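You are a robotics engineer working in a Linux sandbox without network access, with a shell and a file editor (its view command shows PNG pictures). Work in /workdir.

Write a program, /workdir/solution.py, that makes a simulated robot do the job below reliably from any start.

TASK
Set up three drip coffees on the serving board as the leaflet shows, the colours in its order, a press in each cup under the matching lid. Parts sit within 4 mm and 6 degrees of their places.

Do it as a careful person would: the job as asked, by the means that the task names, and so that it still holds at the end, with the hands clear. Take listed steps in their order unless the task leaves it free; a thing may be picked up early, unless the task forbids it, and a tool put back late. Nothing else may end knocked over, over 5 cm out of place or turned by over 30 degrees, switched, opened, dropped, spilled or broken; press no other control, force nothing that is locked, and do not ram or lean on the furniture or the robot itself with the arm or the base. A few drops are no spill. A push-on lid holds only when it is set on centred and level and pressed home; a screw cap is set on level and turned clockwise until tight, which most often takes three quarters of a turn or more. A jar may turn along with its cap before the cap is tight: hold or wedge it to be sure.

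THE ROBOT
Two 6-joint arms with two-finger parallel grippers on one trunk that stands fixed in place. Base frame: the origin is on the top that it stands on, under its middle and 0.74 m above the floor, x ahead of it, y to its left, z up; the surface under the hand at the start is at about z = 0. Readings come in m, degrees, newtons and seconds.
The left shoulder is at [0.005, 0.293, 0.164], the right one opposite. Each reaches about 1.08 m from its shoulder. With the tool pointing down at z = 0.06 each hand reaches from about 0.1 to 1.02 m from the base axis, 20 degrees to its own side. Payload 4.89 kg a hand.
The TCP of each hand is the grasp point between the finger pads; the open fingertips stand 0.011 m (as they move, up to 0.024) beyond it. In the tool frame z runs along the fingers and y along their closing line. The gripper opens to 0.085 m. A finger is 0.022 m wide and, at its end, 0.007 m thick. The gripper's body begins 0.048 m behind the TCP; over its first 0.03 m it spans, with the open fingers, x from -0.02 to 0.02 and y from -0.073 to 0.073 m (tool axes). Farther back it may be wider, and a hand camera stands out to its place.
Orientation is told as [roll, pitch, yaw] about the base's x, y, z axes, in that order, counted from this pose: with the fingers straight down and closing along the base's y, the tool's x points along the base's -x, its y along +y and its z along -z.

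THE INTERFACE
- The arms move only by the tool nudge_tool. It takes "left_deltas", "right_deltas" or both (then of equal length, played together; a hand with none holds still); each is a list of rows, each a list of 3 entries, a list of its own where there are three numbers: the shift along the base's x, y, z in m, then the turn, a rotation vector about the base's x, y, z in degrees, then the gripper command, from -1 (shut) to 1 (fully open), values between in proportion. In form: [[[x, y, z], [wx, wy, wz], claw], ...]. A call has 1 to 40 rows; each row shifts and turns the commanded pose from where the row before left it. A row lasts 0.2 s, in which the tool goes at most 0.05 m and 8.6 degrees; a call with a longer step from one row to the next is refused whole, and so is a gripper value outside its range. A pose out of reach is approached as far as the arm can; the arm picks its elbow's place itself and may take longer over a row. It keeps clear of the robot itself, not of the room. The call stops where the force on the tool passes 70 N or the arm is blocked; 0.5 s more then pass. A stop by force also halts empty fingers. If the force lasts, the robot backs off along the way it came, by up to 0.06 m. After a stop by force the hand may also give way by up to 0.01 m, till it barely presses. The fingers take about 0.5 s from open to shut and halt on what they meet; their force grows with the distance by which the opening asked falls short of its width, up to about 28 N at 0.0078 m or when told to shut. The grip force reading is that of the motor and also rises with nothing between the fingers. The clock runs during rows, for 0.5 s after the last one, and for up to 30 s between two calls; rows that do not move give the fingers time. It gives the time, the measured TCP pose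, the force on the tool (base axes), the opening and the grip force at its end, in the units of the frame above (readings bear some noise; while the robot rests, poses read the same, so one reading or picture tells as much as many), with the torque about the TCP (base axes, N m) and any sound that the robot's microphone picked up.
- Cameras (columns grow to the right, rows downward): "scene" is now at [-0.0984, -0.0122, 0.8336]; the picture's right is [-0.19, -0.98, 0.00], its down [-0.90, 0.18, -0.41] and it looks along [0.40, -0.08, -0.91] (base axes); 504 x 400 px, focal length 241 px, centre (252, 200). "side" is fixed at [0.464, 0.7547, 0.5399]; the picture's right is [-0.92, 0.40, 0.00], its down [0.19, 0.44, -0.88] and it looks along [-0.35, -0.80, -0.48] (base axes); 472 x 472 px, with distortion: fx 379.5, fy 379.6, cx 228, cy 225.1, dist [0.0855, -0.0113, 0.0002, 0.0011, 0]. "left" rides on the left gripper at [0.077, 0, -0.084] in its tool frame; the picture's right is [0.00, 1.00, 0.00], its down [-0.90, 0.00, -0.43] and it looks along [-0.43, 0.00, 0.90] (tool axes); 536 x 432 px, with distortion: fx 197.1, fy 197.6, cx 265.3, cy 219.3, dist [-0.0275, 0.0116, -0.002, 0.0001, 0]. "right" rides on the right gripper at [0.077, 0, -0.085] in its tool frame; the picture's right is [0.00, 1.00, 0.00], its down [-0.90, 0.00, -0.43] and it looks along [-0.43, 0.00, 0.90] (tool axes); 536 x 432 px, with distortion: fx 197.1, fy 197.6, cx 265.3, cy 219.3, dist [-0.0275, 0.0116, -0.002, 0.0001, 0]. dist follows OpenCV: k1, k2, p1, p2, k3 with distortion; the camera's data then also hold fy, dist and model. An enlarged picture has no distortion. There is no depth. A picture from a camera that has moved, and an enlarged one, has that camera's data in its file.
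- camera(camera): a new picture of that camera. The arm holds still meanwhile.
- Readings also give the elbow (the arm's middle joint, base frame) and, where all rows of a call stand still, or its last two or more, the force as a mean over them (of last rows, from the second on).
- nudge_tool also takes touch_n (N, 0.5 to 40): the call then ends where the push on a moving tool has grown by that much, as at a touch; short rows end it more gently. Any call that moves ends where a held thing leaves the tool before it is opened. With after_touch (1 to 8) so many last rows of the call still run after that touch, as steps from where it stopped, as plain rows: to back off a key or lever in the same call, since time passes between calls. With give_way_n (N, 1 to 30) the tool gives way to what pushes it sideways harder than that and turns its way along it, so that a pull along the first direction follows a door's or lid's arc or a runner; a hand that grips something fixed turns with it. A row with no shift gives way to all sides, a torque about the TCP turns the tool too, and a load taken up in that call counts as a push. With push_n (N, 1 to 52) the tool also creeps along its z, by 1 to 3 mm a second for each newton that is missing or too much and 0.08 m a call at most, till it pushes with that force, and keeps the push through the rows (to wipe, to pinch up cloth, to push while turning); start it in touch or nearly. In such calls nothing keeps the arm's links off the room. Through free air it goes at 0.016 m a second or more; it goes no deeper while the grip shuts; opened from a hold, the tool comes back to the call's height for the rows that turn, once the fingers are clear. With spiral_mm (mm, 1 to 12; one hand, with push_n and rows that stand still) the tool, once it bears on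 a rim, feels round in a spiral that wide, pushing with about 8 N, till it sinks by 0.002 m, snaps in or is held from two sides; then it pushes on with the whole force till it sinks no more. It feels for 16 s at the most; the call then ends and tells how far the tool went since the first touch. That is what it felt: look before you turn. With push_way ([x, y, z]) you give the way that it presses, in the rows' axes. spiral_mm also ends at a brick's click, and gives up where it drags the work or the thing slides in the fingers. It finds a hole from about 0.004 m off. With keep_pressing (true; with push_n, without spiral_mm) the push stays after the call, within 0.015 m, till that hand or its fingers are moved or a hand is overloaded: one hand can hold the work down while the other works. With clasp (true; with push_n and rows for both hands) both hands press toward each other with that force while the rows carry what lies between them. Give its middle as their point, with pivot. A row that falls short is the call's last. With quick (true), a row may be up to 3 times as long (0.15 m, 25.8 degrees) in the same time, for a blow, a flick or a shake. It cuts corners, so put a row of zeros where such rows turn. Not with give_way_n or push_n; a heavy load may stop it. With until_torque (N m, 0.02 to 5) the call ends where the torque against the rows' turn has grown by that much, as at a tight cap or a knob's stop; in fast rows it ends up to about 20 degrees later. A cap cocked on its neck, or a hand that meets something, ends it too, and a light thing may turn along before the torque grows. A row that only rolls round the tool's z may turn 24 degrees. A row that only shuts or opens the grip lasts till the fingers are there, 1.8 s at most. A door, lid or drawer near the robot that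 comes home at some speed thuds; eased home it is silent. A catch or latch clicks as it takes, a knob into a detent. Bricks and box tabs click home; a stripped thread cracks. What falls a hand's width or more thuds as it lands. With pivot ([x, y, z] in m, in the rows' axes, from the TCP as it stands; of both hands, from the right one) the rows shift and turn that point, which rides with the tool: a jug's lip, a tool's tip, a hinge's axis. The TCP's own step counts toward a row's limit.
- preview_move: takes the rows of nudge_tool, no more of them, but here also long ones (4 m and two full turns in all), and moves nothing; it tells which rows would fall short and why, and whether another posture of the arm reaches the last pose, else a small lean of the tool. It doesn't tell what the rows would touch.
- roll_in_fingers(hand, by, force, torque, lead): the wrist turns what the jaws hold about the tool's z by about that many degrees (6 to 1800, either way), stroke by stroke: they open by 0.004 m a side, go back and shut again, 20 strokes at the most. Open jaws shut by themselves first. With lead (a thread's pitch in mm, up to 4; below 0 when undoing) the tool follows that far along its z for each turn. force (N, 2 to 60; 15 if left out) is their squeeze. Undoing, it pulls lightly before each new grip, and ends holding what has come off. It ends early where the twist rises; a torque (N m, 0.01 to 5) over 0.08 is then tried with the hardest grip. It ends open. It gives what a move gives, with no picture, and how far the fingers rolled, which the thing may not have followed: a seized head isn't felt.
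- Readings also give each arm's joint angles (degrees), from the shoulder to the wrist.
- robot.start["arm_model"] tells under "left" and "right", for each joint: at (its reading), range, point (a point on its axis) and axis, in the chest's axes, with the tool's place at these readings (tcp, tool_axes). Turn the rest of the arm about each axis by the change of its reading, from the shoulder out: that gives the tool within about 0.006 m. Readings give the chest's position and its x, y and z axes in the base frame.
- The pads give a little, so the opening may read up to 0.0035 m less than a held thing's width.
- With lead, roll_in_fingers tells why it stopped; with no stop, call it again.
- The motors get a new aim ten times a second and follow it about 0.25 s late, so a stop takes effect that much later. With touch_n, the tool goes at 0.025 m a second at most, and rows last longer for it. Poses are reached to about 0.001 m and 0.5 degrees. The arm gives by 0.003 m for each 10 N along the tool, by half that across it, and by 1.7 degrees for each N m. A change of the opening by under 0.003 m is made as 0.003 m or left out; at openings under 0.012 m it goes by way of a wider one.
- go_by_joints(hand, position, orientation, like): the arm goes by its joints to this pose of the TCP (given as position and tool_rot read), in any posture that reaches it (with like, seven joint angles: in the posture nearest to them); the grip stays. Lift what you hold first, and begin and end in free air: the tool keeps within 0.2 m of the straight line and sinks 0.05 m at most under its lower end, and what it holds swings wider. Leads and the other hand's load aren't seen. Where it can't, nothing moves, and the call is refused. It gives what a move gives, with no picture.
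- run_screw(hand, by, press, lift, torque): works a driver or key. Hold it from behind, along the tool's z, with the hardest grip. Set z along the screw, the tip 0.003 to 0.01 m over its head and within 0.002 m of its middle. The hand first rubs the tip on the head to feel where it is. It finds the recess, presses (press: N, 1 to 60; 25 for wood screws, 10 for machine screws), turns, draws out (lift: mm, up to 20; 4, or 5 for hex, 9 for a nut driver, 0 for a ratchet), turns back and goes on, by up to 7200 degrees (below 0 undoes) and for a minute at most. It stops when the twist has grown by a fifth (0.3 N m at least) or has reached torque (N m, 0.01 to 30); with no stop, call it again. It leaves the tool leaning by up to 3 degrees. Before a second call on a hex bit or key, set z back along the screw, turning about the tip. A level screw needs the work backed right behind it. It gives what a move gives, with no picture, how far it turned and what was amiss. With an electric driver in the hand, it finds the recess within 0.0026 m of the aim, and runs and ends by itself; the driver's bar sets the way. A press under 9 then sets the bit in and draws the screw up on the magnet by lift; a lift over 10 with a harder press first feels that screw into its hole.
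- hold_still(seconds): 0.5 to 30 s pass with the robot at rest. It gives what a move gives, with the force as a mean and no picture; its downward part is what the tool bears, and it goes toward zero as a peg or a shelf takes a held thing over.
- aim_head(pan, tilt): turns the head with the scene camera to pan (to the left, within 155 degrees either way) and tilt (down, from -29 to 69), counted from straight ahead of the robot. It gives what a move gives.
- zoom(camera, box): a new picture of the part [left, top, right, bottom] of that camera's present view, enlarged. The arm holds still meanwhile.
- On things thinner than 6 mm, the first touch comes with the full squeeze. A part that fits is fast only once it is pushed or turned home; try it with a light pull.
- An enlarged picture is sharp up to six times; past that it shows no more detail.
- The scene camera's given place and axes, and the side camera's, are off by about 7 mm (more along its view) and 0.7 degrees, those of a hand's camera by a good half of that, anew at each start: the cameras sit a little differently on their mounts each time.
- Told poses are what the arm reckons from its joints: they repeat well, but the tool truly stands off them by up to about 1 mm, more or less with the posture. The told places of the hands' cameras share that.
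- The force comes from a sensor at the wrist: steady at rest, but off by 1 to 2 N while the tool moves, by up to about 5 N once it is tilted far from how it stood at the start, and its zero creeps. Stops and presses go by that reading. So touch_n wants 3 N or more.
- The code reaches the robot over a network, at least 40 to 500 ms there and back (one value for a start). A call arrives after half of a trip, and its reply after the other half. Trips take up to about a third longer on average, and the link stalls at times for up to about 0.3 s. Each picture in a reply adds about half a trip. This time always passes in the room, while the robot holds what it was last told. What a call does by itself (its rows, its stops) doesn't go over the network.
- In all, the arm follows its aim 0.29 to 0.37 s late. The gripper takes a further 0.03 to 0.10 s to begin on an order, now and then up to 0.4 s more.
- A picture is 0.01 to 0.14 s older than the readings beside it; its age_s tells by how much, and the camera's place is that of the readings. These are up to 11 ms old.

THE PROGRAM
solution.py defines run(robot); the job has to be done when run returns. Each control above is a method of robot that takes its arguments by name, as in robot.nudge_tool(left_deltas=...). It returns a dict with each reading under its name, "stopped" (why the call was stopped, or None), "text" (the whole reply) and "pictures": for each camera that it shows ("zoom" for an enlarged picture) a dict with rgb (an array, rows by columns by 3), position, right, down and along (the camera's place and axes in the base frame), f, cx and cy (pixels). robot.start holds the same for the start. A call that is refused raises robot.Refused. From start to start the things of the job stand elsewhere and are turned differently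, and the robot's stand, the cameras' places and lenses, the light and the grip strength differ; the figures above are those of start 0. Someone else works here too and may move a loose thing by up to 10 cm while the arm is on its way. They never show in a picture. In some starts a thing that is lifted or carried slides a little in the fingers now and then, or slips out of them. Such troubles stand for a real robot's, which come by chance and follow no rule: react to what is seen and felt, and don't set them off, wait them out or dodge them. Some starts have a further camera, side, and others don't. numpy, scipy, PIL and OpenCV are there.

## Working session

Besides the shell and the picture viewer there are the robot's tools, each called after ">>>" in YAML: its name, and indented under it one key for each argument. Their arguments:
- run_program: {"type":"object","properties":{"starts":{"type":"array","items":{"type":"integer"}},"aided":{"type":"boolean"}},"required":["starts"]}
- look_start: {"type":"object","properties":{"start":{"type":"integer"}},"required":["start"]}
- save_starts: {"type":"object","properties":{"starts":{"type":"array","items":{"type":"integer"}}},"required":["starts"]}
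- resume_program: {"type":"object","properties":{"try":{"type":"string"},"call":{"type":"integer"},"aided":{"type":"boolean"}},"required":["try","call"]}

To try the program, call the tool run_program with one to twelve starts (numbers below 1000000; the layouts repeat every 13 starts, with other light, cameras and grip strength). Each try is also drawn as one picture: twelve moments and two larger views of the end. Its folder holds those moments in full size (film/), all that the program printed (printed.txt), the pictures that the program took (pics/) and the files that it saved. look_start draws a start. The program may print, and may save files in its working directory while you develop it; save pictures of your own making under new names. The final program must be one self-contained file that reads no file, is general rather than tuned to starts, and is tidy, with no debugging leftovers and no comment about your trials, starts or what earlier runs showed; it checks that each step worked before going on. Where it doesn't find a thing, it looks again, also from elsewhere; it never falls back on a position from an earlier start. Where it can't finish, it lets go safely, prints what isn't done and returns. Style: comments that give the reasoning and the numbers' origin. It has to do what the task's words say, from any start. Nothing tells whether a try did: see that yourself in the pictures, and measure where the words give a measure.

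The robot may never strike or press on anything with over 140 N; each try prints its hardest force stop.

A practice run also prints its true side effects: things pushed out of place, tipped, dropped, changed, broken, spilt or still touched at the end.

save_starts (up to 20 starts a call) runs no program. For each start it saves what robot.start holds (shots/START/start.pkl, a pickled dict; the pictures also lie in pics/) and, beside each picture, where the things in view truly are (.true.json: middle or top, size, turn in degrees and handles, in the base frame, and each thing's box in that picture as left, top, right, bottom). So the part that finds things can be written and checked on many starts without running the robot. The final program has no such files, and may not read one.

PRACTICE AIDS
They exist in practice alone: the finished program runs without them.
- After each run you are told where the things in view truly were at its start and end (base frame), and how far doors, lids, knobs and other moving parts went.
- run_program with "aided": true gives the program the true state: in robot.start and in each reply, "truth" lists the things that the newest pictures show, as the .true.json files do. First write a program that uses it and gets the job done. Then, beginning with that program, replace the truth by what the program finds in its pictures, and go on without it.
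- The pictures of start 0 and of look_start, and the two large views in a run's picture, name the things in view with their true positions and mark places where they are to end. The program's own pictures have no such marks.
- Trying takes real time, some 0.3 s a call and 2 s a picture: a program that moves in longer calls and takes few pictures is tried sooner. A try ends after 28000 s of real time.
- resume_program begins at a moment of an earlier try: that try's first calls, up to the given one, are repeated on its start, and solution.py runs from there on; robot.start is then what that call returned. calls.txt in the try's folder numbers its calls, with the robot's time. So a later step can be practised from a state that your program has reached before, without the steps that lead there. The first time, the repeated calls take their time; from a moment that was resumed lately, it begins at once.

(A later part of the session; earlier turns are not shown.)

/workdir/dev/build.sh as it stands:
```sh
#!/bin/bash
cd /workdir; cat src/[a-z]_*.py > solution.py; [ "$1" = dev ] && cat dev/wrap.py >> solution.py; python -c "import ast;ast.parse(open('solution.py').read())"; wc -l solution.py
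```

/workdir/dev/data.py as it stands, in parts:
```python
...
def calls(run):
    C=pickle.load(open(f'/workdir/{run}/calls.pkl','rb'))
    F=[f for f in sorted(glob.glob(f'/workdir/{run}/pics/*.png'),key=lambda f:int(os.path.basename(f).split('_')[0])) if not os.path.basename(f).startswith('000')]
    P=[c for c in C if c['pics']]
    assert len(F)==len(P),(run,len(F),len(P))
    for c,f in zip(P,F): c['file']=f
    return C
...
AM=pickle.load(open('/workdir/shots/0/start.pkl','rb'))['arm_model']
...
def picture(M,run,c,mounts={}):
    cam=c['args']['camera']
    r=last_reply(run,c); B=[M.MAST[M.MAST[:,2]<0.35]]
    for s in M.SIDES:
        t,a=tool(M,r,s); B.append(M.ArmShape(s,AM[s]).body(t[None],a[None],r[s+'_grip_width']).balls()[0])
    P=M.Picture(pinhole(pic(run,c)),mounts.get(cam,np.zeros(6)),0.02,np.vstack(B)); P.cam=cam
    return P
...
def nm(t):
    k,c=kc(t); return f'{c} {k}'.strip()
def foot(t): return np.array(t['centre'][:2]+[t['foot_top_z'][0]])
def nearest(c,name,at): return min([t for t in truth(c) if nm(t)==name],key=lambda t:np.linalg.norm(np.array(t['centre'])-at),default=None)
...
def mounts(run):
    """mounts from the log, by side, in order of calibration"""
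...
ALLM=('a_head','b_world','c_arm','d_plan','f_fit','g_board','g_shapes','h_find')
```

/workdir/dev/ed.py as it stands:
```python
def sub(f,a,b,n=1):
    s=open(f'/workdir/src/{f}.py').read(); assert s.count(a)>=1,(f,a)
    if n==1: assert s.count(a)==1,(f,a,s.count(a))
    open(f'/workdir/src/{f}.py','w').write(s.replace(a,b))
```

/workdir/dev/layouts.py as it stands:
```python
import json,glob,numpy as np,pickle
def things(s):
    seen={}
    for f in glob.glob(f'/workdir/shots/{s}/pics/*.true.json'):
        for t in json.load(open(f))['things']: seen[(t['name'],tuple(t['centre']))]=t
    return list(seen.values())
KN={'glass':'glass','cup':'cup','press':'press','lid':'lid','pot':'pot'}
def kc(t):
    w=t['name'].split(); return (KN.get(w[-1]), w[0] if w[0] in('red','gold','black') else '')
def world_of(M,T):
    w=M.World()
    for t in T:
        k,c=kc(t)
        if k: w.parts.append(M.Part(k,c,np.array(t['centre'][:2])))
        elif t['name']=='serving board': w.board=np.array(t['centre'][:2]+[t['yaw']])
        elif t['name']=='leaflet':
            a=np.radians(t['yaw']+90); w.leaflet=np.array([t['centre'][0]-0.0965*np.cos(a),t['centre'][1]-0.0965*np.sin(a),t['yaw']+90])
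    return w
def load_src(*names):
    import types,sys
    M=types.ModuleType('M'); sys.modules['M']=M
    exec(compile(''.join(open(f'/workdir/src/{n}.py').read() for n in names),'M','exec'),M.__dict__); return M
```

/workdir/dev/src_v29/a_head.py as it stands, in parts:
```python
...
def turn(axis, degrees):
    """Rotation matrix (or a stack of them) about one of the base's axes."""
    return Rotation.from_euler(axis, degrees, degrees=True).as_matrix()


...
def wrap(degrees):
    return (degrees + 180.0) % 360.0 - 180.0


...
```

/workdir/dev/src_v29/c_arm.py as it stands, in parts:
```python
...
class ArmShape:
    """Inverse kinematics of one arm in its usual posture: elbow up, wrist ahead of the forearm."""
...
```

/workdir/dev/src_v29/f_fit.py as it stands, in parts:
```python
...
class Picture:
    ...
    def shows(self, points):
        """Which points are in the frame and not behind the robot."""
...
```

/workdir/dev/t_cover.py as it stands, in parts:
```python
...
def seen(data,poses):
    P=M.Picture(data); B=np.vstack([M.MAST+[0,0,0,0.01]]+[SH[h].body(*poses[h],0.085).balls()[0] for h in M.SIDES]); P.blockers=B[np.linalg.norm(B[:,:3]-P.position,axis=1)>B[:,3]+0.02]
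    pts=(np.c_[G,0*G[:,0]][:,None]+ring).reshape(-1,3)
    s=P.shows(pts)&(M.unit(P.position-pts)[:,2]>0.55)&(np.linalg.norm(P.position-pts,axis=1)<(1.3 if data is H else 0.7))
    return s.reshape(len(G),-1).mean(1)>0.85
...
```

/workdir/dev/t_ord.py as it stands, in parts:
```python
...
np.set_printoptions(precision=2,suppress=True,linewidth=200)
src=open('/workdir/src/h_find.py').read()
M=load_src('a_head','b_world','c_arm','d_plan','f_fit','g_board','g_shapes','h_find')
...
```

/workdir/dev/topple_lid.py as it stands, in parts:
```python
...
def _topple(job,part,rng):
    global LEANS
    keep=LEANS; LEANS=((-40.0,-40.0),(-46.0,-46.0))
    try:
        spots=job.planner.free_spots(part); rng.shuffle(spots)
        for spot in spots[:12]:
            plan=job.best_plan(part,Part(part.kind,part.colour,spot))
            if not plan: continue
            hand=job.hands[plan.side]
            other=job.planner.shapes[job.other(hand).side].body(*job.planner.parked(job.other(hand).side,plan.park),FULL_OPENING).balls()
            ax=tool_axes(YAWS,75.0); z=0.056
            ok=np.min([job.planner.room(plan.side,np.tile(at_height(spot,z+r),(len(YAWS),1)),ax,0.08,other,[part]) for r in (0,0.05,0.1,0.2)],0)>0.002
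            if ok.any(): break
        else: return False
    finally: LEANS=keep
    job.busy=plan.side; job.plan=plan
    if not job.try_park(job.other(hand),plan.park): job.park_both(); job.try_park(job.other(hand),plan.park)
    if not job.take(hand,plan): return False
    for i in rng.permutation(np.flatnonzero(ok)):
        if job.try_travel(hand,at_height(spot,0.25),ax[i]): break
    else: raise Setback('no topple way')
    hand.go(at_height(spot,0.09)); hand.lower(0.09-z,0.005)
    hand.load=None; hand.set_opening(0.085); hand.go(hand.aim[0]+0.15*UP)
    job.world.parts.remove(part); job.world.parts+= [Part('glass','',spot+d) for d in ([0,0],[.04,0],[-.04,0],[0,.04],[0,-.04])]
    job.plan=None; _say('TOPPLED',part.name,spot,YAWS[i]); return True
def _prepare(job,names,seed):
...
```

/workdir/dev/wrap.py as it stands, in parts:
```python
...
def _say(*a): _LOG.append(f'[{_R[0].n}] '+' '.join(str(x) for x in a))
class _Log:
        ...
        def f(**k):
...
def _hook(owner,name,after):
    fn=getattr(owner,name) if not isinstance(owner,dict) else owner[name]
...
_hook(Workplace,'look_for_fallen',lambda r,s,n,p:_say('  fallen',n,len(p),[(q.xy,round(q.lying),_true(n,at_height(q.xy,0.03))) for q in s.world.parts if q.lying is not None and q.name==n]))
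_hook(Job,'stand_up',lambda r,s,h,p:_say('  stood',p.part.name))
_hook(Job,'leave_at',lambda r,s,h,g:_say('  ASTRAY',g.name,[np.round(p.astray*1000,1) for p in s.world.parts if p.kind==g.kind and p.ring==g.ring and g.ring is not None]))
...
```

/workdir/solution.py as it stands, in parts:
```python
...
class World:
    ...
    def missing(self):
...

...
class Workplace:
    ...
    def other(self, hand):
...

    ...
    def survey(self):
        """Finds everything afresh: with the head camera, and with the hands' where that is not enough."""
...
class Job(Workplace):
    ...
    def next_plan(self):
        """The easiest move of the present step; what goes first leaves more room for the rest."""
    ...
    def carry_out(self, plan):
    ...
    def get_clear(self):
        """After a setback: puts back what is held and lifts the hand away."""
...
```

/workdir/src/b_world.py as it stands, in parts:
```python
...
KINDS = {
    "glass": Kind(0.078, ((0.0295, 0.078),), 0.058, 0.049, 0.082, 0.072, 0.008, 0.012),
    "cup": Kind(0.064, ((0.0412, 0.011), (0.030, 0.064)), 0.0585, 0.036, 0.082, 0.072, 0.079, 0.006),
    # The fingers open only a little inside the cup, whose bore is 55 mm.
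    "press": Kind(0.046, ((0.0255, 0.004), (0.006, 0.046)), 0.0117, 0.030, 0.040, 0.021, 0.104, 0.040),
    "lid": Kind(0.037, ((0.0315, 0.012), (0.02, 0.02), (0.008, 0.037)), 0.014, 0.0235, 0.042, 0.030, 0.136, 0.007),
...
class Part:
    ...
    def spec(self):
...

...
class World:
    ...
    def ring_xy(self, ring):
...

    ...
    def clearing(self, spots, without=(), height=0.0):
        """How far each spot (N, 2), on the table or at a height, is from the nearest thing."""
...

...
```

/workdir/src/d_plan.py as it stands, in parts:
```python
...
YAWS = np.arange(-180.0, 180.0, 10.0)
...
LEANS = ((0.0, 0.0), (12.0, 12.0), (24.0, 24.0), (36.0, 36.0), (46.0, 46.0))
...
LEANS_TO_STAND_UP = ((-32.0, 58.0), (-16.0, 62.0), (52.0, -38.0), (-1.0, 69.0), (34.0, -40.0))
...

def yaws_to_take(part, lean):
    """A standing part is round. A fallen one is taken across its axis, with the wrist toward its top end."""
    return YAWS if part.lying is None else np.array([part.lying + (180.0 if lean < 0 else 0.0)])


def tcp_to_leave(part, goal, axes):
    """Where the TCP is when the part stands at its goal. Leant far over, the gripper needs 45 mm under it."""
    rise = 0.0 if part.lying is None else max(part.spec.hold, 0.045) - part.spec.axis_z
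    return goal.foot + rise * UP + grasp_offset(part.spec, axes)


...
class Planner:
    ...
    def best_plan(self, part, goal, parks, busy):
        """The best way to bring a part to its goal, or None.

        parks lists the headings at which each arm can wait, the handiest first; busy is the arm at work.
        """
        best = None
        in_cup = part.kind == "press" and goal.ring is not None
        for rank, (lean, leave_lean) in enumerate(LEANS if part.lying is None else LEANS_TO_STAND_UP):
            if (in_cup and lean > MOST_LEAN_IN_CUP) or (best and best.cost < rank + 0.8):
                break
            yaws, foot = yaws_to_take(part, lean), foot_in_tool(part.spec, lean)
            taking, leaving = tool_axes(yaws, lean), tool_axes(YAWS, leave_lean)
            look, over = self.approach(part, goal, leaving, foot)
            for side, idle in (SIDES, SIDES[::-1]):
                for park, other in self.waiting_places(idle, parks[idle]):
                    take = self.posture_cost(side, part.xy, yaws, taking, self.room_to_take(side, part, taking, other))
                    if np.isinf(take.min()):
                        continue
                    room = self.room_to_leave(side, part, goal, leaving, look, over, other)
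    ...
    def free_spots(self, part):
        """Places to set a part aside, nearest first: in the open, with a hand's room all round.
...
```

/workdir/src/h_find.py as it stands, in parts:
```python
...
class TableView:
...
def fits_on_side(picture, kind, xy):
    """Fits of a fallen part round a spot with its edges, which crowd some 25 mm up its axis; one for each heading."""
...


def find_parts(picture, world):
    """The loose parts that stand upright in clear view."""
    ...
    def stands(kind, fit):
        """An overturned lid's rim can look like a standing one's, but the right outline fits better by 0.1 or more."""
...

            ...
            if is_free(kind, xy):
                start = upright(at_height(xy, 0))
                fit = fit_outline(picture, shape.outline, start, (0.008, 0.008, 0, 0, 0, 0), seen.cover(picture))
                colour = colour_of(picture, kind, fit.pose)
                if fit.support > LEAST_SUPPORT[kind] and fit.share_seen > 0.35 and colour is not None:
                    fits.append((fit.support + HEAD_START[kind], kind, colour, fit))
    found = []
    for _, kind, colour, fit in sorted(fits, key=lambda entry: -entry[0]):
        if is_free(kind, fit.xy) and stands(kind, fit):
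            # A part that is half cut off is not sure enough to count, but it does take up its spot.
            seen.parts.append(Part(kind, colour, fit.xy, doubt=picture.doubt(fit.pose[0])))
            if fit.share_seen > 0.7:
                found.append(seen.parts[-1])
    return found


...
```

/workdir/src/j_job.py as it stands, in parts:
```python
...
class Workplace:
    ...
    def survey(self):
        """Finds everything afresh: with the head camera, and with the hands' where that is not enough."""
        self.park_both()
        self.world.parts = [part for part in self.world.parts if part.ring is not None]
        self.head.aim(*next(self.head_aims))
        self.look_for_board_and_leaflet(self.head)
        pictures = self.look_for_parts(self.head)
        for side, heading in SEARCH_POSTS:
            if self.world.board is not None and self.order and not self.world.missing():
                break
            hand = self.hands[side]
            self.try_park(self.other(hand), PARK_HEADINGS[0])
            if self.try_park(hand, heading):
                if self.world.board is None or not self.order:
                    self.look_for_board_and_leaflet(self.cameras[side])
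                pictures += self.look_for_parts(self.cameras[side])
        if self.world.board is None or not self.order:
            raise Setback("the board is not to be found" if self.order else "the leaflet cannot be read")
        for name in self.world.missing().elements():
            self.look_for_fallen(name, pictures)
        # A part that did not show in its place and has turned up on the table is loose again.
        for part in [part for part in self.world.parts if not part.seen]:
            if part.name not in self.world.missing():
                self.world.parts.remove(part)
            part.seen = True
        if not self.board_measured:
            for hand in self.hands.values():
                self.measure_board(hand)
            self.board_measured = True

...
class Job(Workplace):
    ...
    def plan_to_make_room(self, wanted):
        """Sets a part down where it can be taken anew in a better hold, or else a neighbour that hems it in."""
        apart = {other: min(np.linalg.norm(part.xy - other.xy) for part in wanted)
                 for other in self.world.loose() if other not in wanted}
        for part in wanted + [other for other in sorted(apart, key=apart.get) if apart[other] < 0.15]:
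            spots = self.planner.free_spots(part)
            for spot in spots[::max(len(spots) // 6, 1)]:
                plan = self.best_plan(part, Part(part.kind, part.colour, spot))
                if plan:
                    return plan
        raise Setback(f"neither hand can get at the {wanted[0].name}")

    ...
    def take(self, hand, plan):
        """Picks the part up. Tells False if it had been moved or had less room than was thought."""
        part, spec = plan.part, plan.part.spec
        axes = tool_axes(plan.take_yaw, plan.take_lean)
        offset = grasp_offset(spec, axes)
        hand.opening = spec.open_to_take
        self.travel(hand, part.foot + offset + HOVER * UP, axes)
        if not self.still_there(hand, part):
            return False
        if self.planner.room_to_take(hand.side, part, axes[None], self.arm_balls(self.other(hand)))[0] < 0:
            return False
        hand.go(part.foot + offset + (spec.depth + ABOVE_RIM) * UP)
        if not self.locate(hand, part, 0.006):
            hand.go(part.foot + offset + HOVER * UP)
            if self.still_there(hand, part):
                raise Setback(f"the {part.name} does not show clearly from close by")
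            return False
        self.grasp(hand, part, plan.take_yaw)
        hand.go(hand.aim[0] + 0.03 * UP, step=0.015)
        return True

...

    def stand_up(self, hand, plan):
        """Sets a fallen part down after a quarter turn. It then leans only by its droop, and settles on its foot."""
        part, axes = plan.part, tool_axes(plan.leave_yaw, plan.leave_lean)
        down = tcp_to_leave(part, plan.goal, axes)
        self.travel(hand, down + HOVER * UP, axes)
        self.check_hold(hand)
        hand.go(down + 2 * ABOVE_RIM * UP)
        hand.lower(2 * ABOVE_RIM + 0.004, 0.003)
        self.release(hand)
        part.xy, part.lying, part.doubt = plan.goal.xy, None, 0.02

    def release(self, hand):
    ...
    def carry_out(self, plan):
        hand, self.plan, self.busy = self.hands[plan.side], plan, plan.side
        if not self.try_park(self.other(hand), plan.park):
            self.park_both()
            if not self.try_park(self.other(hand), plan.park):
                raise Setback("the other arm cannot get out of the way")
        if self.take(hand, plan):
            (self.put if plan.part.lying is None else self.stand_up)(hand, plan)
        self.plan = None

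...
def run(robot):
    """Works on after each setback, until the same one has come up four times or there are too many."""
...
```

```bash
cd /workdir/dev; python - <<'E'
from ed import sub
sub('d_plan','''def yaws_to_take(part, lean):
    """A standing part is round. A fallen one is taken across its axis, with the wrist toward its top end."""
    return YAWS if part.lying is None else np.array([part.lying + (180.0 if lean < 0 else 0.0)])
''','''def stands_up(part, goal):
    return part.lying is not None and goal.lying is None


def yaws_to_take(part, goal, lean):
    """A standing part is round. A fallen one is taken across its axis; to stand it up, from its top end's side."""
    if stands_up(part, goal):
        return np.array([part.lying + (180.0 if lean < 0 else 0.0)])
    return YAWS if part.lying is None else part.lying + np.array([0.0, 180.0])
''')
sub('d_plan','''    rise = 0.0 if part.lying is None else max(part.spec.hold, 0.045) - part.spec.axis_z
''','''    rise = max(part.spec.hold, 0.045) - part.spec.axis_z if stands_up(part, goal) else 0.0
''')
sub('d_plan','enumerate(LEANS if part.lying is None else LEANS_TO_STAND_UP)','enumerate(LEANS_TO_STAND_UP if stands_up(part, goal) else LEANS)')
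sub('d_plan','yaws_to_take(part, lean), foot','yaws_to_take(part, goal, lean), foot')
sub('j_job','''            for spot in spots[::max(len(spots) // 6, 1)]:
                plan = self.best_plan(part, Part(part.kind, part.colour, spot))
''','''            # A fallen part that cannot be stood up from where it is gets laid down in the open first.
            for lying, spot in itertools.product(dict.fromkeys([None, part.lying]), spots[::max(len(spots) // 6, 1)]):
                plan = self.best_plan(part, Part(part.kind, part.colour, spot, lying=lying))
''')
sub('j_job','''    def stand_up(self, hand, plan):
        """Sets a fallen part down after a quarter turn. It then leans only by its droop, and settles on its foot."""
''','''    def put_fallen(self, hand, plan):
        """Sets a fallen part down. After a quarter turn it leans only by its droop, and settles on its foot."""
''')
sub('j_job','''        part.xy, part.lying, part.doubt = plan.goal.xy, None, 0.02
''','''        part.xy, part.doubt = plan.goal.xy, 0.02
        part.lying = None if stands_up(part, plan.goal) else wrap(part.lying + plan.leave_yaw - plan.take_yaw)
''')
sub('j_job','else self.stand_up)','else self.put_fallen)')
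s=open('wrap.py').read().replace("_hook(Job,'stand_up',lambda r,s,h,p:_say('  stood',p.part.name))","_hook(Job,'put_fallen',lambda r,s,h,p:_say('  stood',p.part.name,p.part.lying))"); open('wrap.py','w').write(s)
E
cat > t_standplan3.py <<'E'
from data import *
from layouts import things,world_of
from multiprocessing import Pool
from collections import Counter
M=load_src(*ALLM)
def one(s):
    rng=np.random.default_rng(s); w=world_of(M,things(s%13)); kind=list(M.KINDS)[s%5]
    for k in M.KINDS:
        if k==kind: break
        for r,p in enumerate([p for p in w.parts if p.kind==k]): p.ring=r; p.xy=w.ring_xy(r); p.z=M.KINDS[k].seat_z
    part=[p for p in w.parts if p.kind==kind][0]
    while True:
        xy=rng.uniform([0.08,-0.5],[0.52,0.52])
        if w.clearing([xy],(part,))[0]>0.045 and min(np.linalg.norm(xy-b) for b in([0.06,0.42],[0.06,-0.42],[0,0]))>0.125: break
    part.xy=xy; part.lying=rng.uniform(-180,180); first=(s,kind,xy.round(2).tolist(),round(part.lying))
    P=M.Planner(w,{k:M.ArmShape(k,AM[k]) for k in M.SIDES})
    for step in range(1,5):
        spots=P.free_spots(part); plan=None
        for lying,spot in M.itertools.product([None,part.lying],spots[::max(len(spots)//6,1)]):
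            plan=P.best_plan(part,M.Part(kind,part.colour,spot,lying=lying),{k:M.PARK_HEADINGS for k in M.SIDES},'left')
            if plan: break
        if not plan: return first+(-step,)
        if plan.goal.lying is None: return first+(step,)
        part.xy=spot; part.lying=M.wrap(part.lying+plan.leave_yaw-plan.take_yaw)
    return first+(99,)
if __name__=='__main__':
    R=Pool(2).map(one,range(150),1); print(Counter(r[-1] for r in R)); print([r for r in R if r[-1]!=1])
E
export OMP_NUM_THREADS=1 OPENBLAS_NUM_THREADS=1; time python t_standplan3.py
```

```text
Counter({1: 115, 2: 21, -1: 14})
[(1, 'cup', [0.31, 0.47], -128, 2), (5, 'glass', [0.26, -0.45], -162, 2), (12, 'press', [0.19, 0.47], -112, -1), (18, 'lid', [0.2, -0.42], 169, 2), (19, 'pot', [0.26, 0.44], -81, -1), (20, 'glass', [0.26, -0.43], -144, 2), (22, 'press', [0.24, -0.3], -148, 2), (39, 'pot', [0.14, -0.19], 29, 2), (50, 'glass', [0.22, -0.37], -140, 2), (53, 'lid', [0.23, 0.45], -142, 2), (54, 'pot', [0.12, 0.09], -149, 2), (58, 'lid', [0.22, 0.4], -92, -1), (70, 'glass', [0.22, 0.48], 87, -1), (71, 'cup', [0.2, -0.34], -57, -1), (73, 'lid', [0.2, 0.5], -101, 2), (76, 'cup', [0.43, 0.51], 66, -1), (81, 'cup', [0.26, 0.51], -61, -1), (83, 'lid', [0.22, -0.45], 46, 2), (86, 'cup', [0.24, 0.31], 165, 2), (88, 'lid', [0.17, 0.22], 68, 2), (91, 'cup', [0.2, 0.43], 115, -1), (94, 'pot', [0.19, 0.3], 80, 2), (96, 'cup', [0.4, 0.25], 17, -1), (100, 'glass', [0.21, -0.46], 171, 2), (101, 'cup', [0.21, 0.44], 133, 2), (102, 'press', [0.15, 0.1], 117, -1), (103, 'lid', [0.22, -0.27], -114, 2), (110, 'glass', [0.19, 0.39], -155, -1), (111, 'cup', [0.15, -0.33], 2, -1), (120, 'glass', [0.19, 0.17], 28, 2), (123, 'lid', [0.18, -0.31], -117, 2), (127, 'press', [0.21, 0.43], -66, -1), (132, 'press', [0.14, 0.32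], 88, -1), (141, 'cup', [0.19, -0.35], 175, 2), (149, 'pot', [0.12, -0.23], -100, 2)]
real	1m51.110s
user	3m27.266s
sys	0m7.701s
```

```bash
cd /workdir; cat > dev/laydown.py <<'E'
def _lay(job,rng):
    global LEANS,yaws_to_take
    keep=LEANS,yaws_to_take
    p=next((p for p in job.world.parts if p.lying is not None),None)
    if p is None: return 'none lying'
    lean=float(rng.choice([12,24,36,46])); LEANS=((lean,lean),(12.0,12.0),(0.0,0.0)); yaws_to_take=lambda part,goal,lean:np.array([part.lying+180.0])
    try:
        spots=job.planner.free_spots(p)
        plan=next(filter(None,(job.best_plan(p,Part(p.kind,p.colour,s,lying=p.lying)) for s in spots[::max(len(spots)//6,1)])),None)
    finally: LEANS,yaws_to_take=keep
    if not plan: return 'no plan'
    before=p.xy; job.carry_out(plan); return f'laid lean {plan.take_lean} moved {np.linalg.norm(p.xy-before):.3f}'
def _run(robot):
    job=Job(robot); seed=int(abs(robot.start['left_position'][0])*1e4); rng=np.random.default_rng(seed)
    for kind in ('glass','cup','press','lid','pot'):
        global _topple
        _topple=_topple_lid if kind=='lid' else _topple_any
        try:
            job.get_clear()
            if not _prepare(job,(kind,),seed): print(kind,'not toppled'); continue
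        except Setback as e: print(kind,'prep',e); continue
        for k in range(3):
            try:
                job.get_clear(); job.survey(); n=0
                if k==0: print(kind,_lay(job,rng))
                while any(p.lying is not None for p in job.world.parts) and n<6: n+=1; job.carry_out(job.next_plan())
                print(kind,'tries',k,'moves',n,'missing',dict(job.world.missing())); break
            except Setback as e: print(kind,e)
    job.get_clear(); job.survey(); print('end',dict(job.world.missing()),[p.name for p in job.world.parts if p.lying is not None])
E
dev/build.sh dev; (cat dev/topple_lid.py | sed -e 's/75.0); z=0.056/68.0); z=0.056/'; echo "_topple_lid=_topple"; cat dev/topple.py; echo "_topple_any=_topple"; cat dev/laydown.py) >> solution.py; python -c "import ast;ast.parse(open('solution.py').read())"
```

```text
1973 solution.py
```

>>> run_program:
  starts: [5,10]
  aided: true

```text
start 5: the program ran to its end; ended at 1586 s after 784 calls; force stops 0; side effects: none; picture: runs/036_start5/film.png
truly, at the start (base frame, m): serving board middle [0.239, 0.088, 0.01], turned -89.0 degrees; coffee glass middle [0.383, 0.433, 0.039], turned 177.0 degrees; gold phin cup middle [0.363, 0.317, 0.032], turned 152.0 degrees; phin press middle [0.116, -0.005, 0.023], turned 116.0 degrees; gold phin lid middle [0.361, -0.075, 0.019], turned -23.0 degrees; coffee glass middle [0.04, 0.169, 0.039], turned 99.0 degrees; black phin cup middle [0.45, 0.551, 0.032], turned 20.0 degrees; phin press middle [0.233, -0.219, 0.023], turned -59.0 degrees; black phin lid middle [0.357, -0.192, 0.019], turned 80.0 degrees; coffee glass middle [0.246, 0.362, 0.039], turned -89.0 degrees; red phin cup middle [0.422, 0.159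, 0.032], turned 147.0 degrees; phin press middle [0.162, -0.34, 0.023], turned -179.0 degrees; red phin lid middle [0.124, -0.098, 0.019], turned 86.0 degrees; sugar pot middle [0.401, 0.028, 0.031], turned 5.0 degrees; leaflet middle [0.646, 0.078, 0.133], turned -86.0 degrees
truly, at the end (base frame, m): serving board middle [0.239, 0.088, 0.01], turned -89.0 degrees; coffee glass middle [0.46, -0.48, 0.039], turned 54.0 degrees; gold phin cup middle [0.363, 0.317, 0.032], turned 152.0 degrees; phin press middle [0.462, -0.154, 0.023], turned -155.0 degrees; gold phin lid middle [0.361, -0.075, 0.019], turned -23.0 degrees; coffee glass middle [0.04, 0.169, 0.039], turned 99.0 degrees; black phin cup middle [0.38, 0.445, 0.032], turned 101.0 degrees; phin press middle [0.233, -0.219, 0.023], turned -59.0 degrees; black phin lid middle [0.357, -0.192, 0.019], turned 80.0 degrees; coffee glass middle [0.246, 0.362, 0.039], turned -89.0 degrees; red phin cup middle [0.422, 0.159, 0.032], turned 147.0 degrees; phin press middle [0.162, -0.34, 0.023], turned -179.0 degrees; red phin lid middle [0.334, -0.439, 0.019], turned -73.0 degrees; sugar pot middle [0.378, -0.322, 0.031], turned 36.0 degrees
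glass laid lean 36.0 moved 0.070
glass tries 0 moves 1 missing {}
cup the fingers missed the black cup
cup tries 1 moves 1 missing {}
press laid lean 0.0 moved 0.061
press tries 0 moves 2 missing {}
lid no plan
lid tries 0 moves 2 missing {}
pot laid lean 12.0 moved 0.066
pot tries 0 moves 2 missing {}
end {} []
real 2117

start 10: the program ran to its end; ended at 1397 s after 724 calls; force stops 0; side effects: none; picture: runs/036_start10/film.png
truly, at the start (base frame, m): serving board middle [0.287, -0.025, 0.01], turned -99.0 degrees; coffee glass middle [0.202, 0.275, 0.039], turned -135.0 degrees; gold phin cup middle [0.143, 0.081, 0.032], turned 97.0 degrees; phin press middle [0.048, -0.104, 0.023], turned 118.0 degrees; gold phin lid middle [0.468, -0.06, 0.019], turned 107.0 degrees; coffee glass middle [0.222, 0.411, 0.039], turned 81.0 degrees; black phin cup middle [0.343, 0.264, 0.032], turned 44.0 degrees; phin press middle [0.421, -0.459, 0.023], turned 170.0 degrees; black phin lid middle [0.384, -0.305, 0.019], turned -39.0 degrees; coffee glass middle [0.486, 0.395, 0.039], turned -57.0 degrees; red phin cup middle [0.44, 0.119, 0.032], turned -28.0 degrees; phin press middle [0.06, -0.266, 0.023], turned -33.0 degrees; red phin lid middle [0.197, -0.474, 0.019], turned 162.0 degrees; sugar pot middle [0.424, -0.177, 0.031], turned 153.0 degrees; leaflet middle [0.649, 0.021, 0.133], turned -93.0 degrees
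truly, at the end (base frame, m): serving board middle [0.287, -0.025, 0.01], turned -99.0 degrees; coffee glass middle [0.387, 0.483, 0.039], turned -127.0 degrees; gold phin cup middle [0.462, 0.237, 0.032], turned 79.0 degrees; phin press middle [0.048, -0.104, 0.023], turned 118.0 degrees; gold phin lid middle [0.468, -0.06, 0.019], turned 107.0 degrees; coffee glass middle [0.222, 0.411, 0.039], turned 81.0 degrees; black phin cup middle [0.343, 0.264, 0.032], turned 44.0 degrees; phin press middle [0.421, -0.459, 0.023], turned 170.0 degrees; black phin lid middle [0.467, -0.338, 0.019], turned -57.0 degrees; coffee glass middle [0.486, 0.395, 0.039], turned -57.0 degrees; red phin cup middle [0.44, 0.119, 0.032], turned -28.0 degrees; phin press middle [0.152, 0.129, 0.023], turned -98.0 degrees; red phin lid middle [0.197, -0.474, 0.019], turned 162.0 degrees; sugar pot middle [0.437, -0.248, 0.027], turned 69.0 degrees
glass laid lean 24.0 moved 0.083
glass tries 0 moves 1 missing {}
cup laid lean 24.0 moved 0.070
cup tries 0 moves 1 missing {}
press laid lean 0.0 moved 0.527
press tries 0 moves 2 missing {}
lid the black lid is no longer where it was
lid tries 1 moves 1 missing {}
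pot none lying
pot tries 0 moves 0 missing {}
end {} []
real 1830
```

```bash
cd /workdir; for s in 5 10; do echo == $s; grep -n "SETBACK\|TOPPLED\|PLAN\|stood\|fallen\|  fit \|take\|!!" runs/036_start$s/log.txt | grep -v preview_move | cut -c1-170; done
```

```text
== 5
16:[50]   fit glass sup 0.77 shift [-0.3  0.3] true-me [ 0.1 -0.4  0. ] tilt 0
17:[54]   take True 0.0585
18:[61] TOPPLED glass [ 0.38 -0.48] -100.0
59:[130]   fallen glass 38 [(array([ 0.3902, -0.4712]), 80, 'true-me [ -6.2 -18.8  -1. ] tilt 87')]
62:[133]   fit glass sup 0.53 shift [-1.  -0.3] true-me [ -5.2 -18.5 -12.5] tilt 87
63:[135]   fit glass sup 0.48 shift [-0.1 -0. ] true-me [ -5.1 -18.5 -12.5] tilt 87
64:[139]   take True 0.0577
65:[145]   stood glass 100.00929086986548
66:[145] PLAN glass [ 0.46 -0.48] -> None [ 0.46 -0.4 ] right park 120.0 lean -32.0 280.0092908698655 -80.0 0.4
68:[148]   fit glass sup 0.57 shift [1.1 0.9] true-me [  3.9 -19.9 -12.5] tilt 87
69:[150]   fit glass sup 0.57 shift [ 0.9 -0.1] true-me [  3.  -19.9 -12.5] tilt 87
70:[154]   take True 0.0571
71:[160]   stood glass None
83:[181]   fit black cup sup 0.73 shift [0.2 0.2] true-me [ 0.  -0.3  0. ] tilt 0
84:[186]   take True 0.0585
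85:[192] TOPPLED black cup [0.46 0.48] 120.0
123:[256]   fallen black cup 37 [(array([0.468 , 0.4585]), -65, 'true-me [-8.  14.5  5. ] tilt 101')]
126:[261]   fit black cup sup 0.56 shift [-0.4  1.5] true-me [-7.6 13.  -6.5] tilt 101
127:[263]   fit black cup sup 0.52 shift [-0.6 -0. ] true-me [-7.  13.  -6.5] tilt 101
128:[268] SETBACK the fingers missed the black cup
166:[332]   fallen black cup 37 [(array([0.4691, 0.4563]), -64, 'true-me [-8.1 14.7  5. ] tilt 101')]
168:[332] PLAN black cup [0.4691 0.4563] -> None [0.38 0.44] left park 120.0 lean -32.0 116.26185549136727 110.0 0.5
170:[337]   fit black cup sup 0.72 shift [-0.6  0.6] true-me [-7.4 14.  -6.5] tilt 101
171:[339]   fit black cup sup 0.74 shift [-0.5  0.6] true-me [-7.  13.4 -6.5] tilt 101
172:[345]   take True 0.0577
173:[351]   stood black cup None
182:[367]   fit press sup 0.74 shift [0.4 0.2] true-me [-0.2  1.   0. ] tilt 0
183:[372]   take True 0.012
184:[378] TOPPLED press [ 0.46 -0.28] -140.0
222:[444]   fallen press 37 [(array([ 0.4417, -0.2981]), 41, 'true-me [ 16.3  13.1 -15. ] tilt 114')]
225:[451]   fit press sup 0.67 shift [ 2.3 -0.8] true-me [ 13.9  13.9 -26.5] tilt 114
226:[453]   fit press sup 0.65 shift [-0.1  0.4] true-me [ 14.   13.4 -26.5] tilt 114
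227:[457]   take True 0.0504
228:[463]   stood press 130.4969690774912
229:[463] PLAN press [ 0.46 -0.24] -> None [ 0.46 -0.16] left park 120.0 lean -32.0 310.4969690774912 70.0 0.6
231:[466]   fit press sup 0.64 shift [-5.7 -3.3] true-me [-10.3  16.3 -26.5] tilt 114
232:[466]   take False 0.082
233:[466] PLAN press [ 0.4543 -0.2433] -> None [ 0.46 -0.16] left park 120.0 lean -32.0 303.440661802379 70.0 0.7
235:[469]   fit press sup 0.60 shift [0.  0.5] true-me [-10.3  15.8 -26.5] tilt 114
236:[471]   fit press sup 0.57 shift [-0.  -0.6] true-me [-10.3  16.4 -26.5] tilt 114
237:[478]   take True 0.0507
238:[484]   stood press None
247:[501]   fit red lid sup 0.75 shift [-0.5 -0.6] true-me [0.3 0.3 0.5] tilt 0
248:[506]   take True 0.0137
249:[513] TOPPLED red lid [ 0.38 -0.32] 50.0
287:[578]   fallen red lid 37 [(array([ 0.3754, -0.3474]), 51, 'true-me [ -6.4  16.4 -12. ] tilt 131')]
289:[578] PLAN glass [ 0.4597 -0.3958] -> None [ 0.46 -0.48] right park 120.0 lean 0.0 -20.0 -20.0 0.5
291:[583]   fit glass sup 0.60 shift [0.4 0.1] true-me [-0.6  0.5  0. ] tilt 0
292:[589]   take True 0.0568
295:[597]   fit glass sup 0.65 shift [ 0.3 -1. ] true-me [-0.3  1.   0. ] tilt 0
297:[597] PLAN red lid [ 0.3754 -0.3474] -> None [ 0.34 -0.4 ] right park 120.0 lean -32.0 230.601644588364 -90.0 0.9
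299:[600]   fit red lid sup 0.71 shift [-10.9   9.3] true-me [  4.5   7.1 -23.5] tilt 131
300:[602]   fit red lid sup 0.59 shift [-0.3 -0.6] true-me [  4.8   7.7 -23.5] tilt 131
301:[606]   take True 0.0613
302:[612]   stood red lid None
317:[640]   fit pot sup 0.79 shift [0.4 0.4] true-me [ 0.1 -0.2  0.5] tilt 0
318:[645]   take True 0.0515
319:[651] TOPPLED pot [ 0.42 -0.28] 140.0
358:[717]   fallen pot 38 [(array([ 0.4085, -0.2788]), -42, 'true-me [-3.5  4.8 -3. ] tilt 82')]
361:[720]   fit pot sup 0.60 shift [ 0.7 -0.6] true-me [ -4.1   5.4 -14.5] tilt 82
362:[722]   fit pot sup 0.55 shift [-0.5 -0. ] true-me [ -3.7   5.5 -14.5] tilt 82
363:[728]   take True 0.0512
364:[734]   stood pot -177.56116886006868
365:[734] PLAN pot [ 0.46 -0.32] -> None [ 0.38 -0.32] right park 120.0 lean -32.0 2.438831139931324 0.0 0.1
367:[737]   fit pot sup 0.74 shift [-5.1  4.1] true-me [  9.1   1.9 -15.5] tilt 90
368:[737]   take False 0.082
369:[737] PLAN pot [ 0.4549 -0.3159] -> None [ 0.38 -0.32] left park 150.0 lean -32.0 0.44769056573227317 30.0 1.3
371:[744]   fit pot sup 0.72 shift [-0.4  1.1] true-me [  9.5   0.8 -15.5] tilt 90
372:[746]   fit pot sup 0.61 shift [-0.5 -0.1] true-me [ 10.    0.9 -15.5] tilt 90
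373:[751]   take True 0.0515
374:[757]   stood pot None
== 10
19:[59]   fit glass sup 0.80 shift [-0.3  0.3] true-me [ 1.2 -1.3  0. ] tilt 0
20:[64]   take True 0.0585
21:[70] TOPPLED glass [0.38 0.48] -70.0
58:[133]   fallen glass 36 [(array([0.3756, 0.4826]), 112, 'true-me [  6.4 -20.6  -1. ] tilt 87')]
61:[138]   fit glass sup 0.51 shift [-2.3 -1. ] true-me [  8.7 -19.6 -12.5] tilt 87
62:[140]   fit glass sup 0.52 shift [0.9 0.1] true-me [  7.7 -19.7 -12.5] tilt 87
63:[145]   take True 0.0585
64:[151]   stood glass 139.23218870740226
65:[151] PLAN glass [0.38 0.4 ] -> None [0.38 0.48] left park 120.0 lean -16.0 319.23218870740226 20.0 2.3
67:[154]   fit glass sup 0.47 shift [-0.3  2.8] true-me [ 18.3 -13.8 -12.5] tilt 87
68:[156]   fit glass sup 0.50 shift [0.3 0.3] true-me [ 18.  -14.1 -12.5] tilt 87
69:[160]   take True 0.0585
70:[166]   stood glass None
85:[197]   fit gold cup sup 0.87 shift [-0.2 -0. ] true-me [-0.3 -0.7  0. ] tilt 0
86:[202]   take True 0.0596
87:[208] TOPPLED gold cup [0.18 0.16] -180.0
124:[273]   fallen gold cup 36 [(array([0.201 , 0.1549]), 1, 'true-me [-14.    2.1   5. ] tilt 101')]
127:[276]   fit gold cup sup 0.64 shift [ 3.7 -0.2] true-me [-17.7   2.3  -6.5] tilt 101
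128:[278]   fit gold cup sup 0.60 shift [-0.2  1. ] true-me [-17.5   1.3  -6.5] tilt 101
129:[284]   take True 0.0596
130:[290]   stood gold cup -60.039063476608675
131:[290] PLAN gold cup [0.14 0.12] -> None [0.46 0.24] right park 120.0 lean -32.0 119.96093652339133 -70.0 2.8
133:[293]   fit gold cup sup 0.62 shift [1.2 0.7] true-me [-9.2 15.3 -6.5] tilt 100
134:[295]   fit gold cup sup 0.61 shift [-0.9  0.4] true-me [-8.3 14.9 -6.5] tilt 100
135:[299]   take True 0.0591
136:[306]   stood gold cup None
151:[335]   fit press sup 0.83 shift [0.5 0. ] true-me [-1.2  0.4  0. ] tilt 0
152:[339]   take True 0.012
153:[346] TOPPLED press [ 0.34 -0.4 ] -130.0
190:[409]   fallen press 36 [(array([ 0.3304, -0.4254]), 54, 'true-me [ 10.6  16.4 -15. ] tilt 114')]
193:[412]   fit press sup 0.62 shift [ 1.3 -0.2] true-me [  9.3  16.7 -26.5] tilt 114
194:[414]   fit press sup 0.68 shift [0.1 0. ] true-me [  9.2  16.7 -26.5] tilt 114
195:[421]   take True 0.0507
196:[428]   stood press -110.24794137400283
197:[428] PLAN press [0.18 0.08] -> None [0.18 0.16] right park 120.0 lean -32.0 69.75205862599717 30.0 0.2
199:[431]   fit press sup 0.63 shift [14.4 -9.4] true-me [-12.4 -13.6 -26.5] tilt 114
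200:[431]   take False 0.082
201:[431] PLAN press [0.1944 0.0706] -> None [0.14 0.12] right park 120.0 lean -32.0 53.14556352625014 40.0 2.2
203:[434]   fit press sup 0.62 shift [-0.1 -0. ] true-me [-12.2 -13.5 -26.5] tilt 114
204:[436]   fit press sup 0.61 shift [-0.4  0.5] true-me [-11.9 -14.  -26.5] tilt 114
205:[441]   take True 0.0507
206:[447]   stood press None
221:[476]   fit black lid sup 0.72 shift [ 1.6 -0.6] true-me [-1.3  0.6  0.5] tilt 0
222:[481]   take True 0.014
223:[487] TOPPLED black lid [ 0.42 -0.36] -120.0
260:[550]   fallen black lid 36 [(array([ 0.3754, -0.3728]), 41, 'true-me [  5.6   4.8 -12. ] tilt 131')]
263:[553]   fit black lid sup 0.82 shift [ 1.6 -1.4] true-me [  4.    6.2 -23.5] tilt 131
264:[555]   fit black lid sup 0.02 shift [ 0.8 -0.2] true-me [ 49.2  49.4 -23.5] tilt 131
266:[557]   fit black lid sup 0.10 shift [35.7  0.2] true-me [ 14.3  49.  -23.5] tilt 131
267:[557] SETBACK the black lid is no longer where it was
304:[620]   fallen black lid 36 [(array([ 0.4289, -0.3323]), 88, 'true-me [ -1.9   7.3 -12. ] tilt 131')]
306:[620] PLAN black lid [ 0.4289 -0.3323] -> None [ 0.46 -0.28] right park 120.0 lean -16.0 267.9180499159258 -90.0 1.7
308:[623]   fit black lid sup 0.79 shift [-0.4 -1.1] true-me [ -1.5   8.5 -23.5] tilt 131
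309:[625]   fit black lid sup 0.66 shift [ 0.4 -0.7] true-me [ -2.    9.1 -23.5] tilt 131
310:[631]   take True 0.0619
311:[637]   stood black lid None
326:[665]   fit pot sup 0.74 shift [0.4 0. ] true-me [-1.4  0.4  0.5] tilt 0
327:[672]   take True 0.0504
328:[678] TOPPLED pot [ 0.42 -0.24] -30.0
```

```bash
cd /workdir/dev; cat > t_stands.py <<'E'
from data import *
from layouts import things,world_of
import time,sys
from multiprocessing import Pool
cv2.setNumThreads(1)
M=load_src(*ALLM)
src=open('/workdir/src/h_find.py').read().replace(' and stands(kind, fit)','').replace("found.append(seen.parts[-1])","found.append((seen.parts[-1],fit))")
exec(src,M.__dict__)
def one(run):
    C=calls(run); mt=mounts(run); out=[]; s=int(run.split('start')[1]); w0=world_of(M,things(s%13)); nup=0
    for c in C:
        if c['name']=='zoom' and c['tag'][0] in('look_for_parts','still_there') and 'truth' in c['reply']:
            T=[t for t in c['reply']['truth'] if kc(t)[0]]
            lying=any(t['tilt']>45 for t in T)
            if not lying and nup>45: continue
            nup+=not lying
            P=picture(M,run,c,mt); w=M.World([M.Part(*kc(t),np.array(t['centre'][:2]),t['foot_top_z'][0],0) for t in T if t['foot_top_z'][0]>0.005 and t['tilt']<20],w0.board,w0.leaflet)
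            if lying and not any(t['tilt']>45 and P.shows(np.array([t['centre']]))[0] for t in T): continue
            for p,fit in M.find_parts(P,w):
                t=min(T,key=lambda t:np.linalg.norm(np.array(t['centre'][:2])-p.xy)); d=np.linalg.norm(np.array(t['centre'][:2])-p.xy)
                if lying and t['tilt']<45 and c['n']%4: continue
                F=M.fits_on_side(P,p.kind,p.xy)
                out.append((run,c['n'],c['args']['camera'],c['tag'][0],p.name,nm(t),t['tilt'],round(d,3),round(float(fit.support),2),round(float(max(f.support for f in F)),2)))
    return out
if __name__=='__main__':
    R=sum(Pool(2).map(one,sys.argv[1:],1),[])
    pickle.dump(R,open('stands.pkl','wb'))
    for r in R:
        if r[6]>45 or r[8]-r[9]<0.03: print(r)
    for k in M.KINDS:
      for cam in (True,False):
        U=np.array([(r[8],r[9],r[8]-r[9]) for r in R if r[6]<20 and r[4].endswith(k) and r[4]==r[5] and (r[2]=='scene')==cam]); print(k,cam,len(U),np.percentile(U,[0,5,50,100],axis=0).T.round(2).tolist())
E
export OMP_NUM_THREADS=1 OPENBLAS_NUM_THREADS=1; time timeout 570 python t_stands.py runs/036_start10 runs/036_start5 runs/025_start10 runs/025_start5 runs/025_start12 runs/027_start3 | cut -c1-200
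```

```text
('runs/036_start10', 509, 'right', 'look_for_parts', 'black lid', 'black lid', 131, np.float64(0.006), 0.51, 0.86)
('runs/036_start10', 578, 'right', 'look_for_parts', 'black lid', 'black lid', 131, np.float64(0.006), 0.53, 0.83)
('runs/036_start10', 579, 'right', 'look_for_parts', 'black lid', 'black lid', 131, np.float64(0.008), 0.5, 0.83)
('runs/036_start10', 687, 'scene', 'look_for_parts', 'pot', 'pot', 82, np.float64(0.01), 0.54, 0.6)
('runs/036_start10', 688, 'scene', 'look_for_parts', 'pot', 'pot', 82, np.float64(0.009), 0.55, 0.64)
('runs/036_start10', 710, 'scene', 'look_for_parts', 'pot', 'pot', 82, np.float64(0.009), 0.56, 0.66)
glass True 101 [[0.48, 0.5, 0.56, 0.75], [0.24, 0.25, 0.3, 0.44], [0.15, 0.17, 0.26, 0.46]]
glass False 126 [[0.51, 0.56, 0.72, 0.94], [0.22, 0.25, 0.3, 0.49], [0.15, 0.23, 0.41, 0.7]]
cup True 92 [[0.67, 0.69, 0.74, 0.81], [0.34, 0.39, 0.49, 0.65], [0.12, 0.14, 0.24, 0.41]]
cup False 150 [[0.64, 0.68, 0.76, 0.93], [0.26, 0.31, 0.4, 0.52], [0.18, 0.24, 0.34, 0.64]]
press True 121 [[0.55, 0.63, 0.74, 0.83], [0.35, 0.38, 0.54, 0.71], [0.06, 0.12, 0.2, 0.38]]
press False 81 [[0.61, 0.67, 0.78, 0.92], [0.29, 0.32, 0.39, 0.62], [0.11, 0.14, 0.41, 0.54]]
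lid True 106 [[0.67, 0.73, 0.82, 0.93], [0.41, 0.44, 0.48, 0.56], [0.18, 0.23, 0.34, 0.45]]
lid False 129 [[0.72, 0.75, 0.82, 0.9], [0.32, 0.34, 0.46, 0.62], [0.19, 0.26, 0.36, 0.54]]
pot True 34 [[0.54, 0.75, 0.78, 0.81], [0.39, 0.41, 0.45, 0.51], [0.03, 0.28, 0.33, 0.39]]
pot False 29 [[0.65, 0.68, 0.77, 0.85], [0.33, 0.33, 0.42, 0.55], [0.18, 0.19, 0.35, 0.48]]
real	7m26.045s
user	12m26.182s
sys	0m18.443s
```

```bash
cd /workdir/dev; python - <<'E'
from ed import sub
sub('h_find','''        """An overturned lid's rim can look like a standing one's, but the right outline fits better by 0.1 or more."""
        return kind != "lid" or all(other.support < fit.support for other in fits_on_side(picture, kind, fit.xy))
''','''        """From some sides a fallen part passes for one that stands, but its true outline fits better."""
        return all(other.support < fit.support for other in fits_on_side(picture, kind, fit.xy))
''')
sub('a_head','''     again just before the grasp, measured in the fingers, lowered by touch and looked at once more.
''','''     again just before the grasp, measured in the fingers, lowered by touch and looked at once more.
     If it then stands too far off its ring's axis, it is set again.
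''')
E
cd ..; dev/build.sh; awk 'length>120{print FILENAME": "FNR}' solution.py; export OMP_NUM_THREADS=1 OPENBLAS_NUM_THREADS=1; time python dev/mock.py "range(13)" 2>&1 | tail -30 | cut -c1-220
```

```text
1916 solution.py
0 ok moves 13 rows 1138 t 24 leans [0, 0, 0, 0, 0, 36, 0, 0, 12, 0, 12, 0, 24] []
1 ok moves 14 rows 1112 t 28 leans [0, 0, 36, 0, 0, 0, 0, 0, 36, 0, 0, 0, 0, 0] []
2 ok moves 14 rows 1192 t 23 leans [0, 0, 12, 0, 0, 12, 0, 0, 36, 0, 0, 0, 0, 24] []
3 ok moves 14 rows 1283 t 25 leans [0, 0, 12, 0, 0, 0, 0, 12, 36, 0, 0, 0, 0, 12] []
4 ok moves 13 rows 1039 t 50 leans [0, 0, 12, 0, 0, 0, 0, 0, 0, 0, 12, 36, 12] []
5 ok moves 14 rows 1184 t 22 leans [0, 0, 12, 0, 0, 0, 0, 0, 36, 0, 0, 0, 0, 0] []
6 ok moves 13 rows 994 t 19 leans [0, 0, 24, 0, 0, 12, 0, 0, 12, 0, 0, 0, 24] []
7 ok moves 13 rows 1126 t 19 leans [0, 0, 0, 0, 0, 0, 0, 0, 12, 0, 0, 24, 0] []
8 ok moves 14 rows 1193 t 29 leans [0, 0, 36, 0, 0, 12, 0, 12, 36, 0, 0, 0, 24, 0] []
9 ok moves 13 rows 1164 t 20 leans [0, 0, 24, 0, 0, 12, 0, 0, 12, 0, 0, 0, 24] []
10 ok moves 13 rows 1103 t 25 leans [0, 12, 24, 0, 0, 0, 0, 0, 0, 0, 0, 36, 0] []
11 ok moves 13 rows 1139 t 25 leans [0, 36, 36, 0, 0, 0, 0, 0, 0, 0, 0, 12, 24] []
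12 ok moves 14 rows 1111 t 20 leans [0, 0, 0, 0, 0, 0, 0, 0, 24, 0, 0, 0, 0, 0] []
real	2m52.334s
user	5m20.847s
sys	0m2.921s
```

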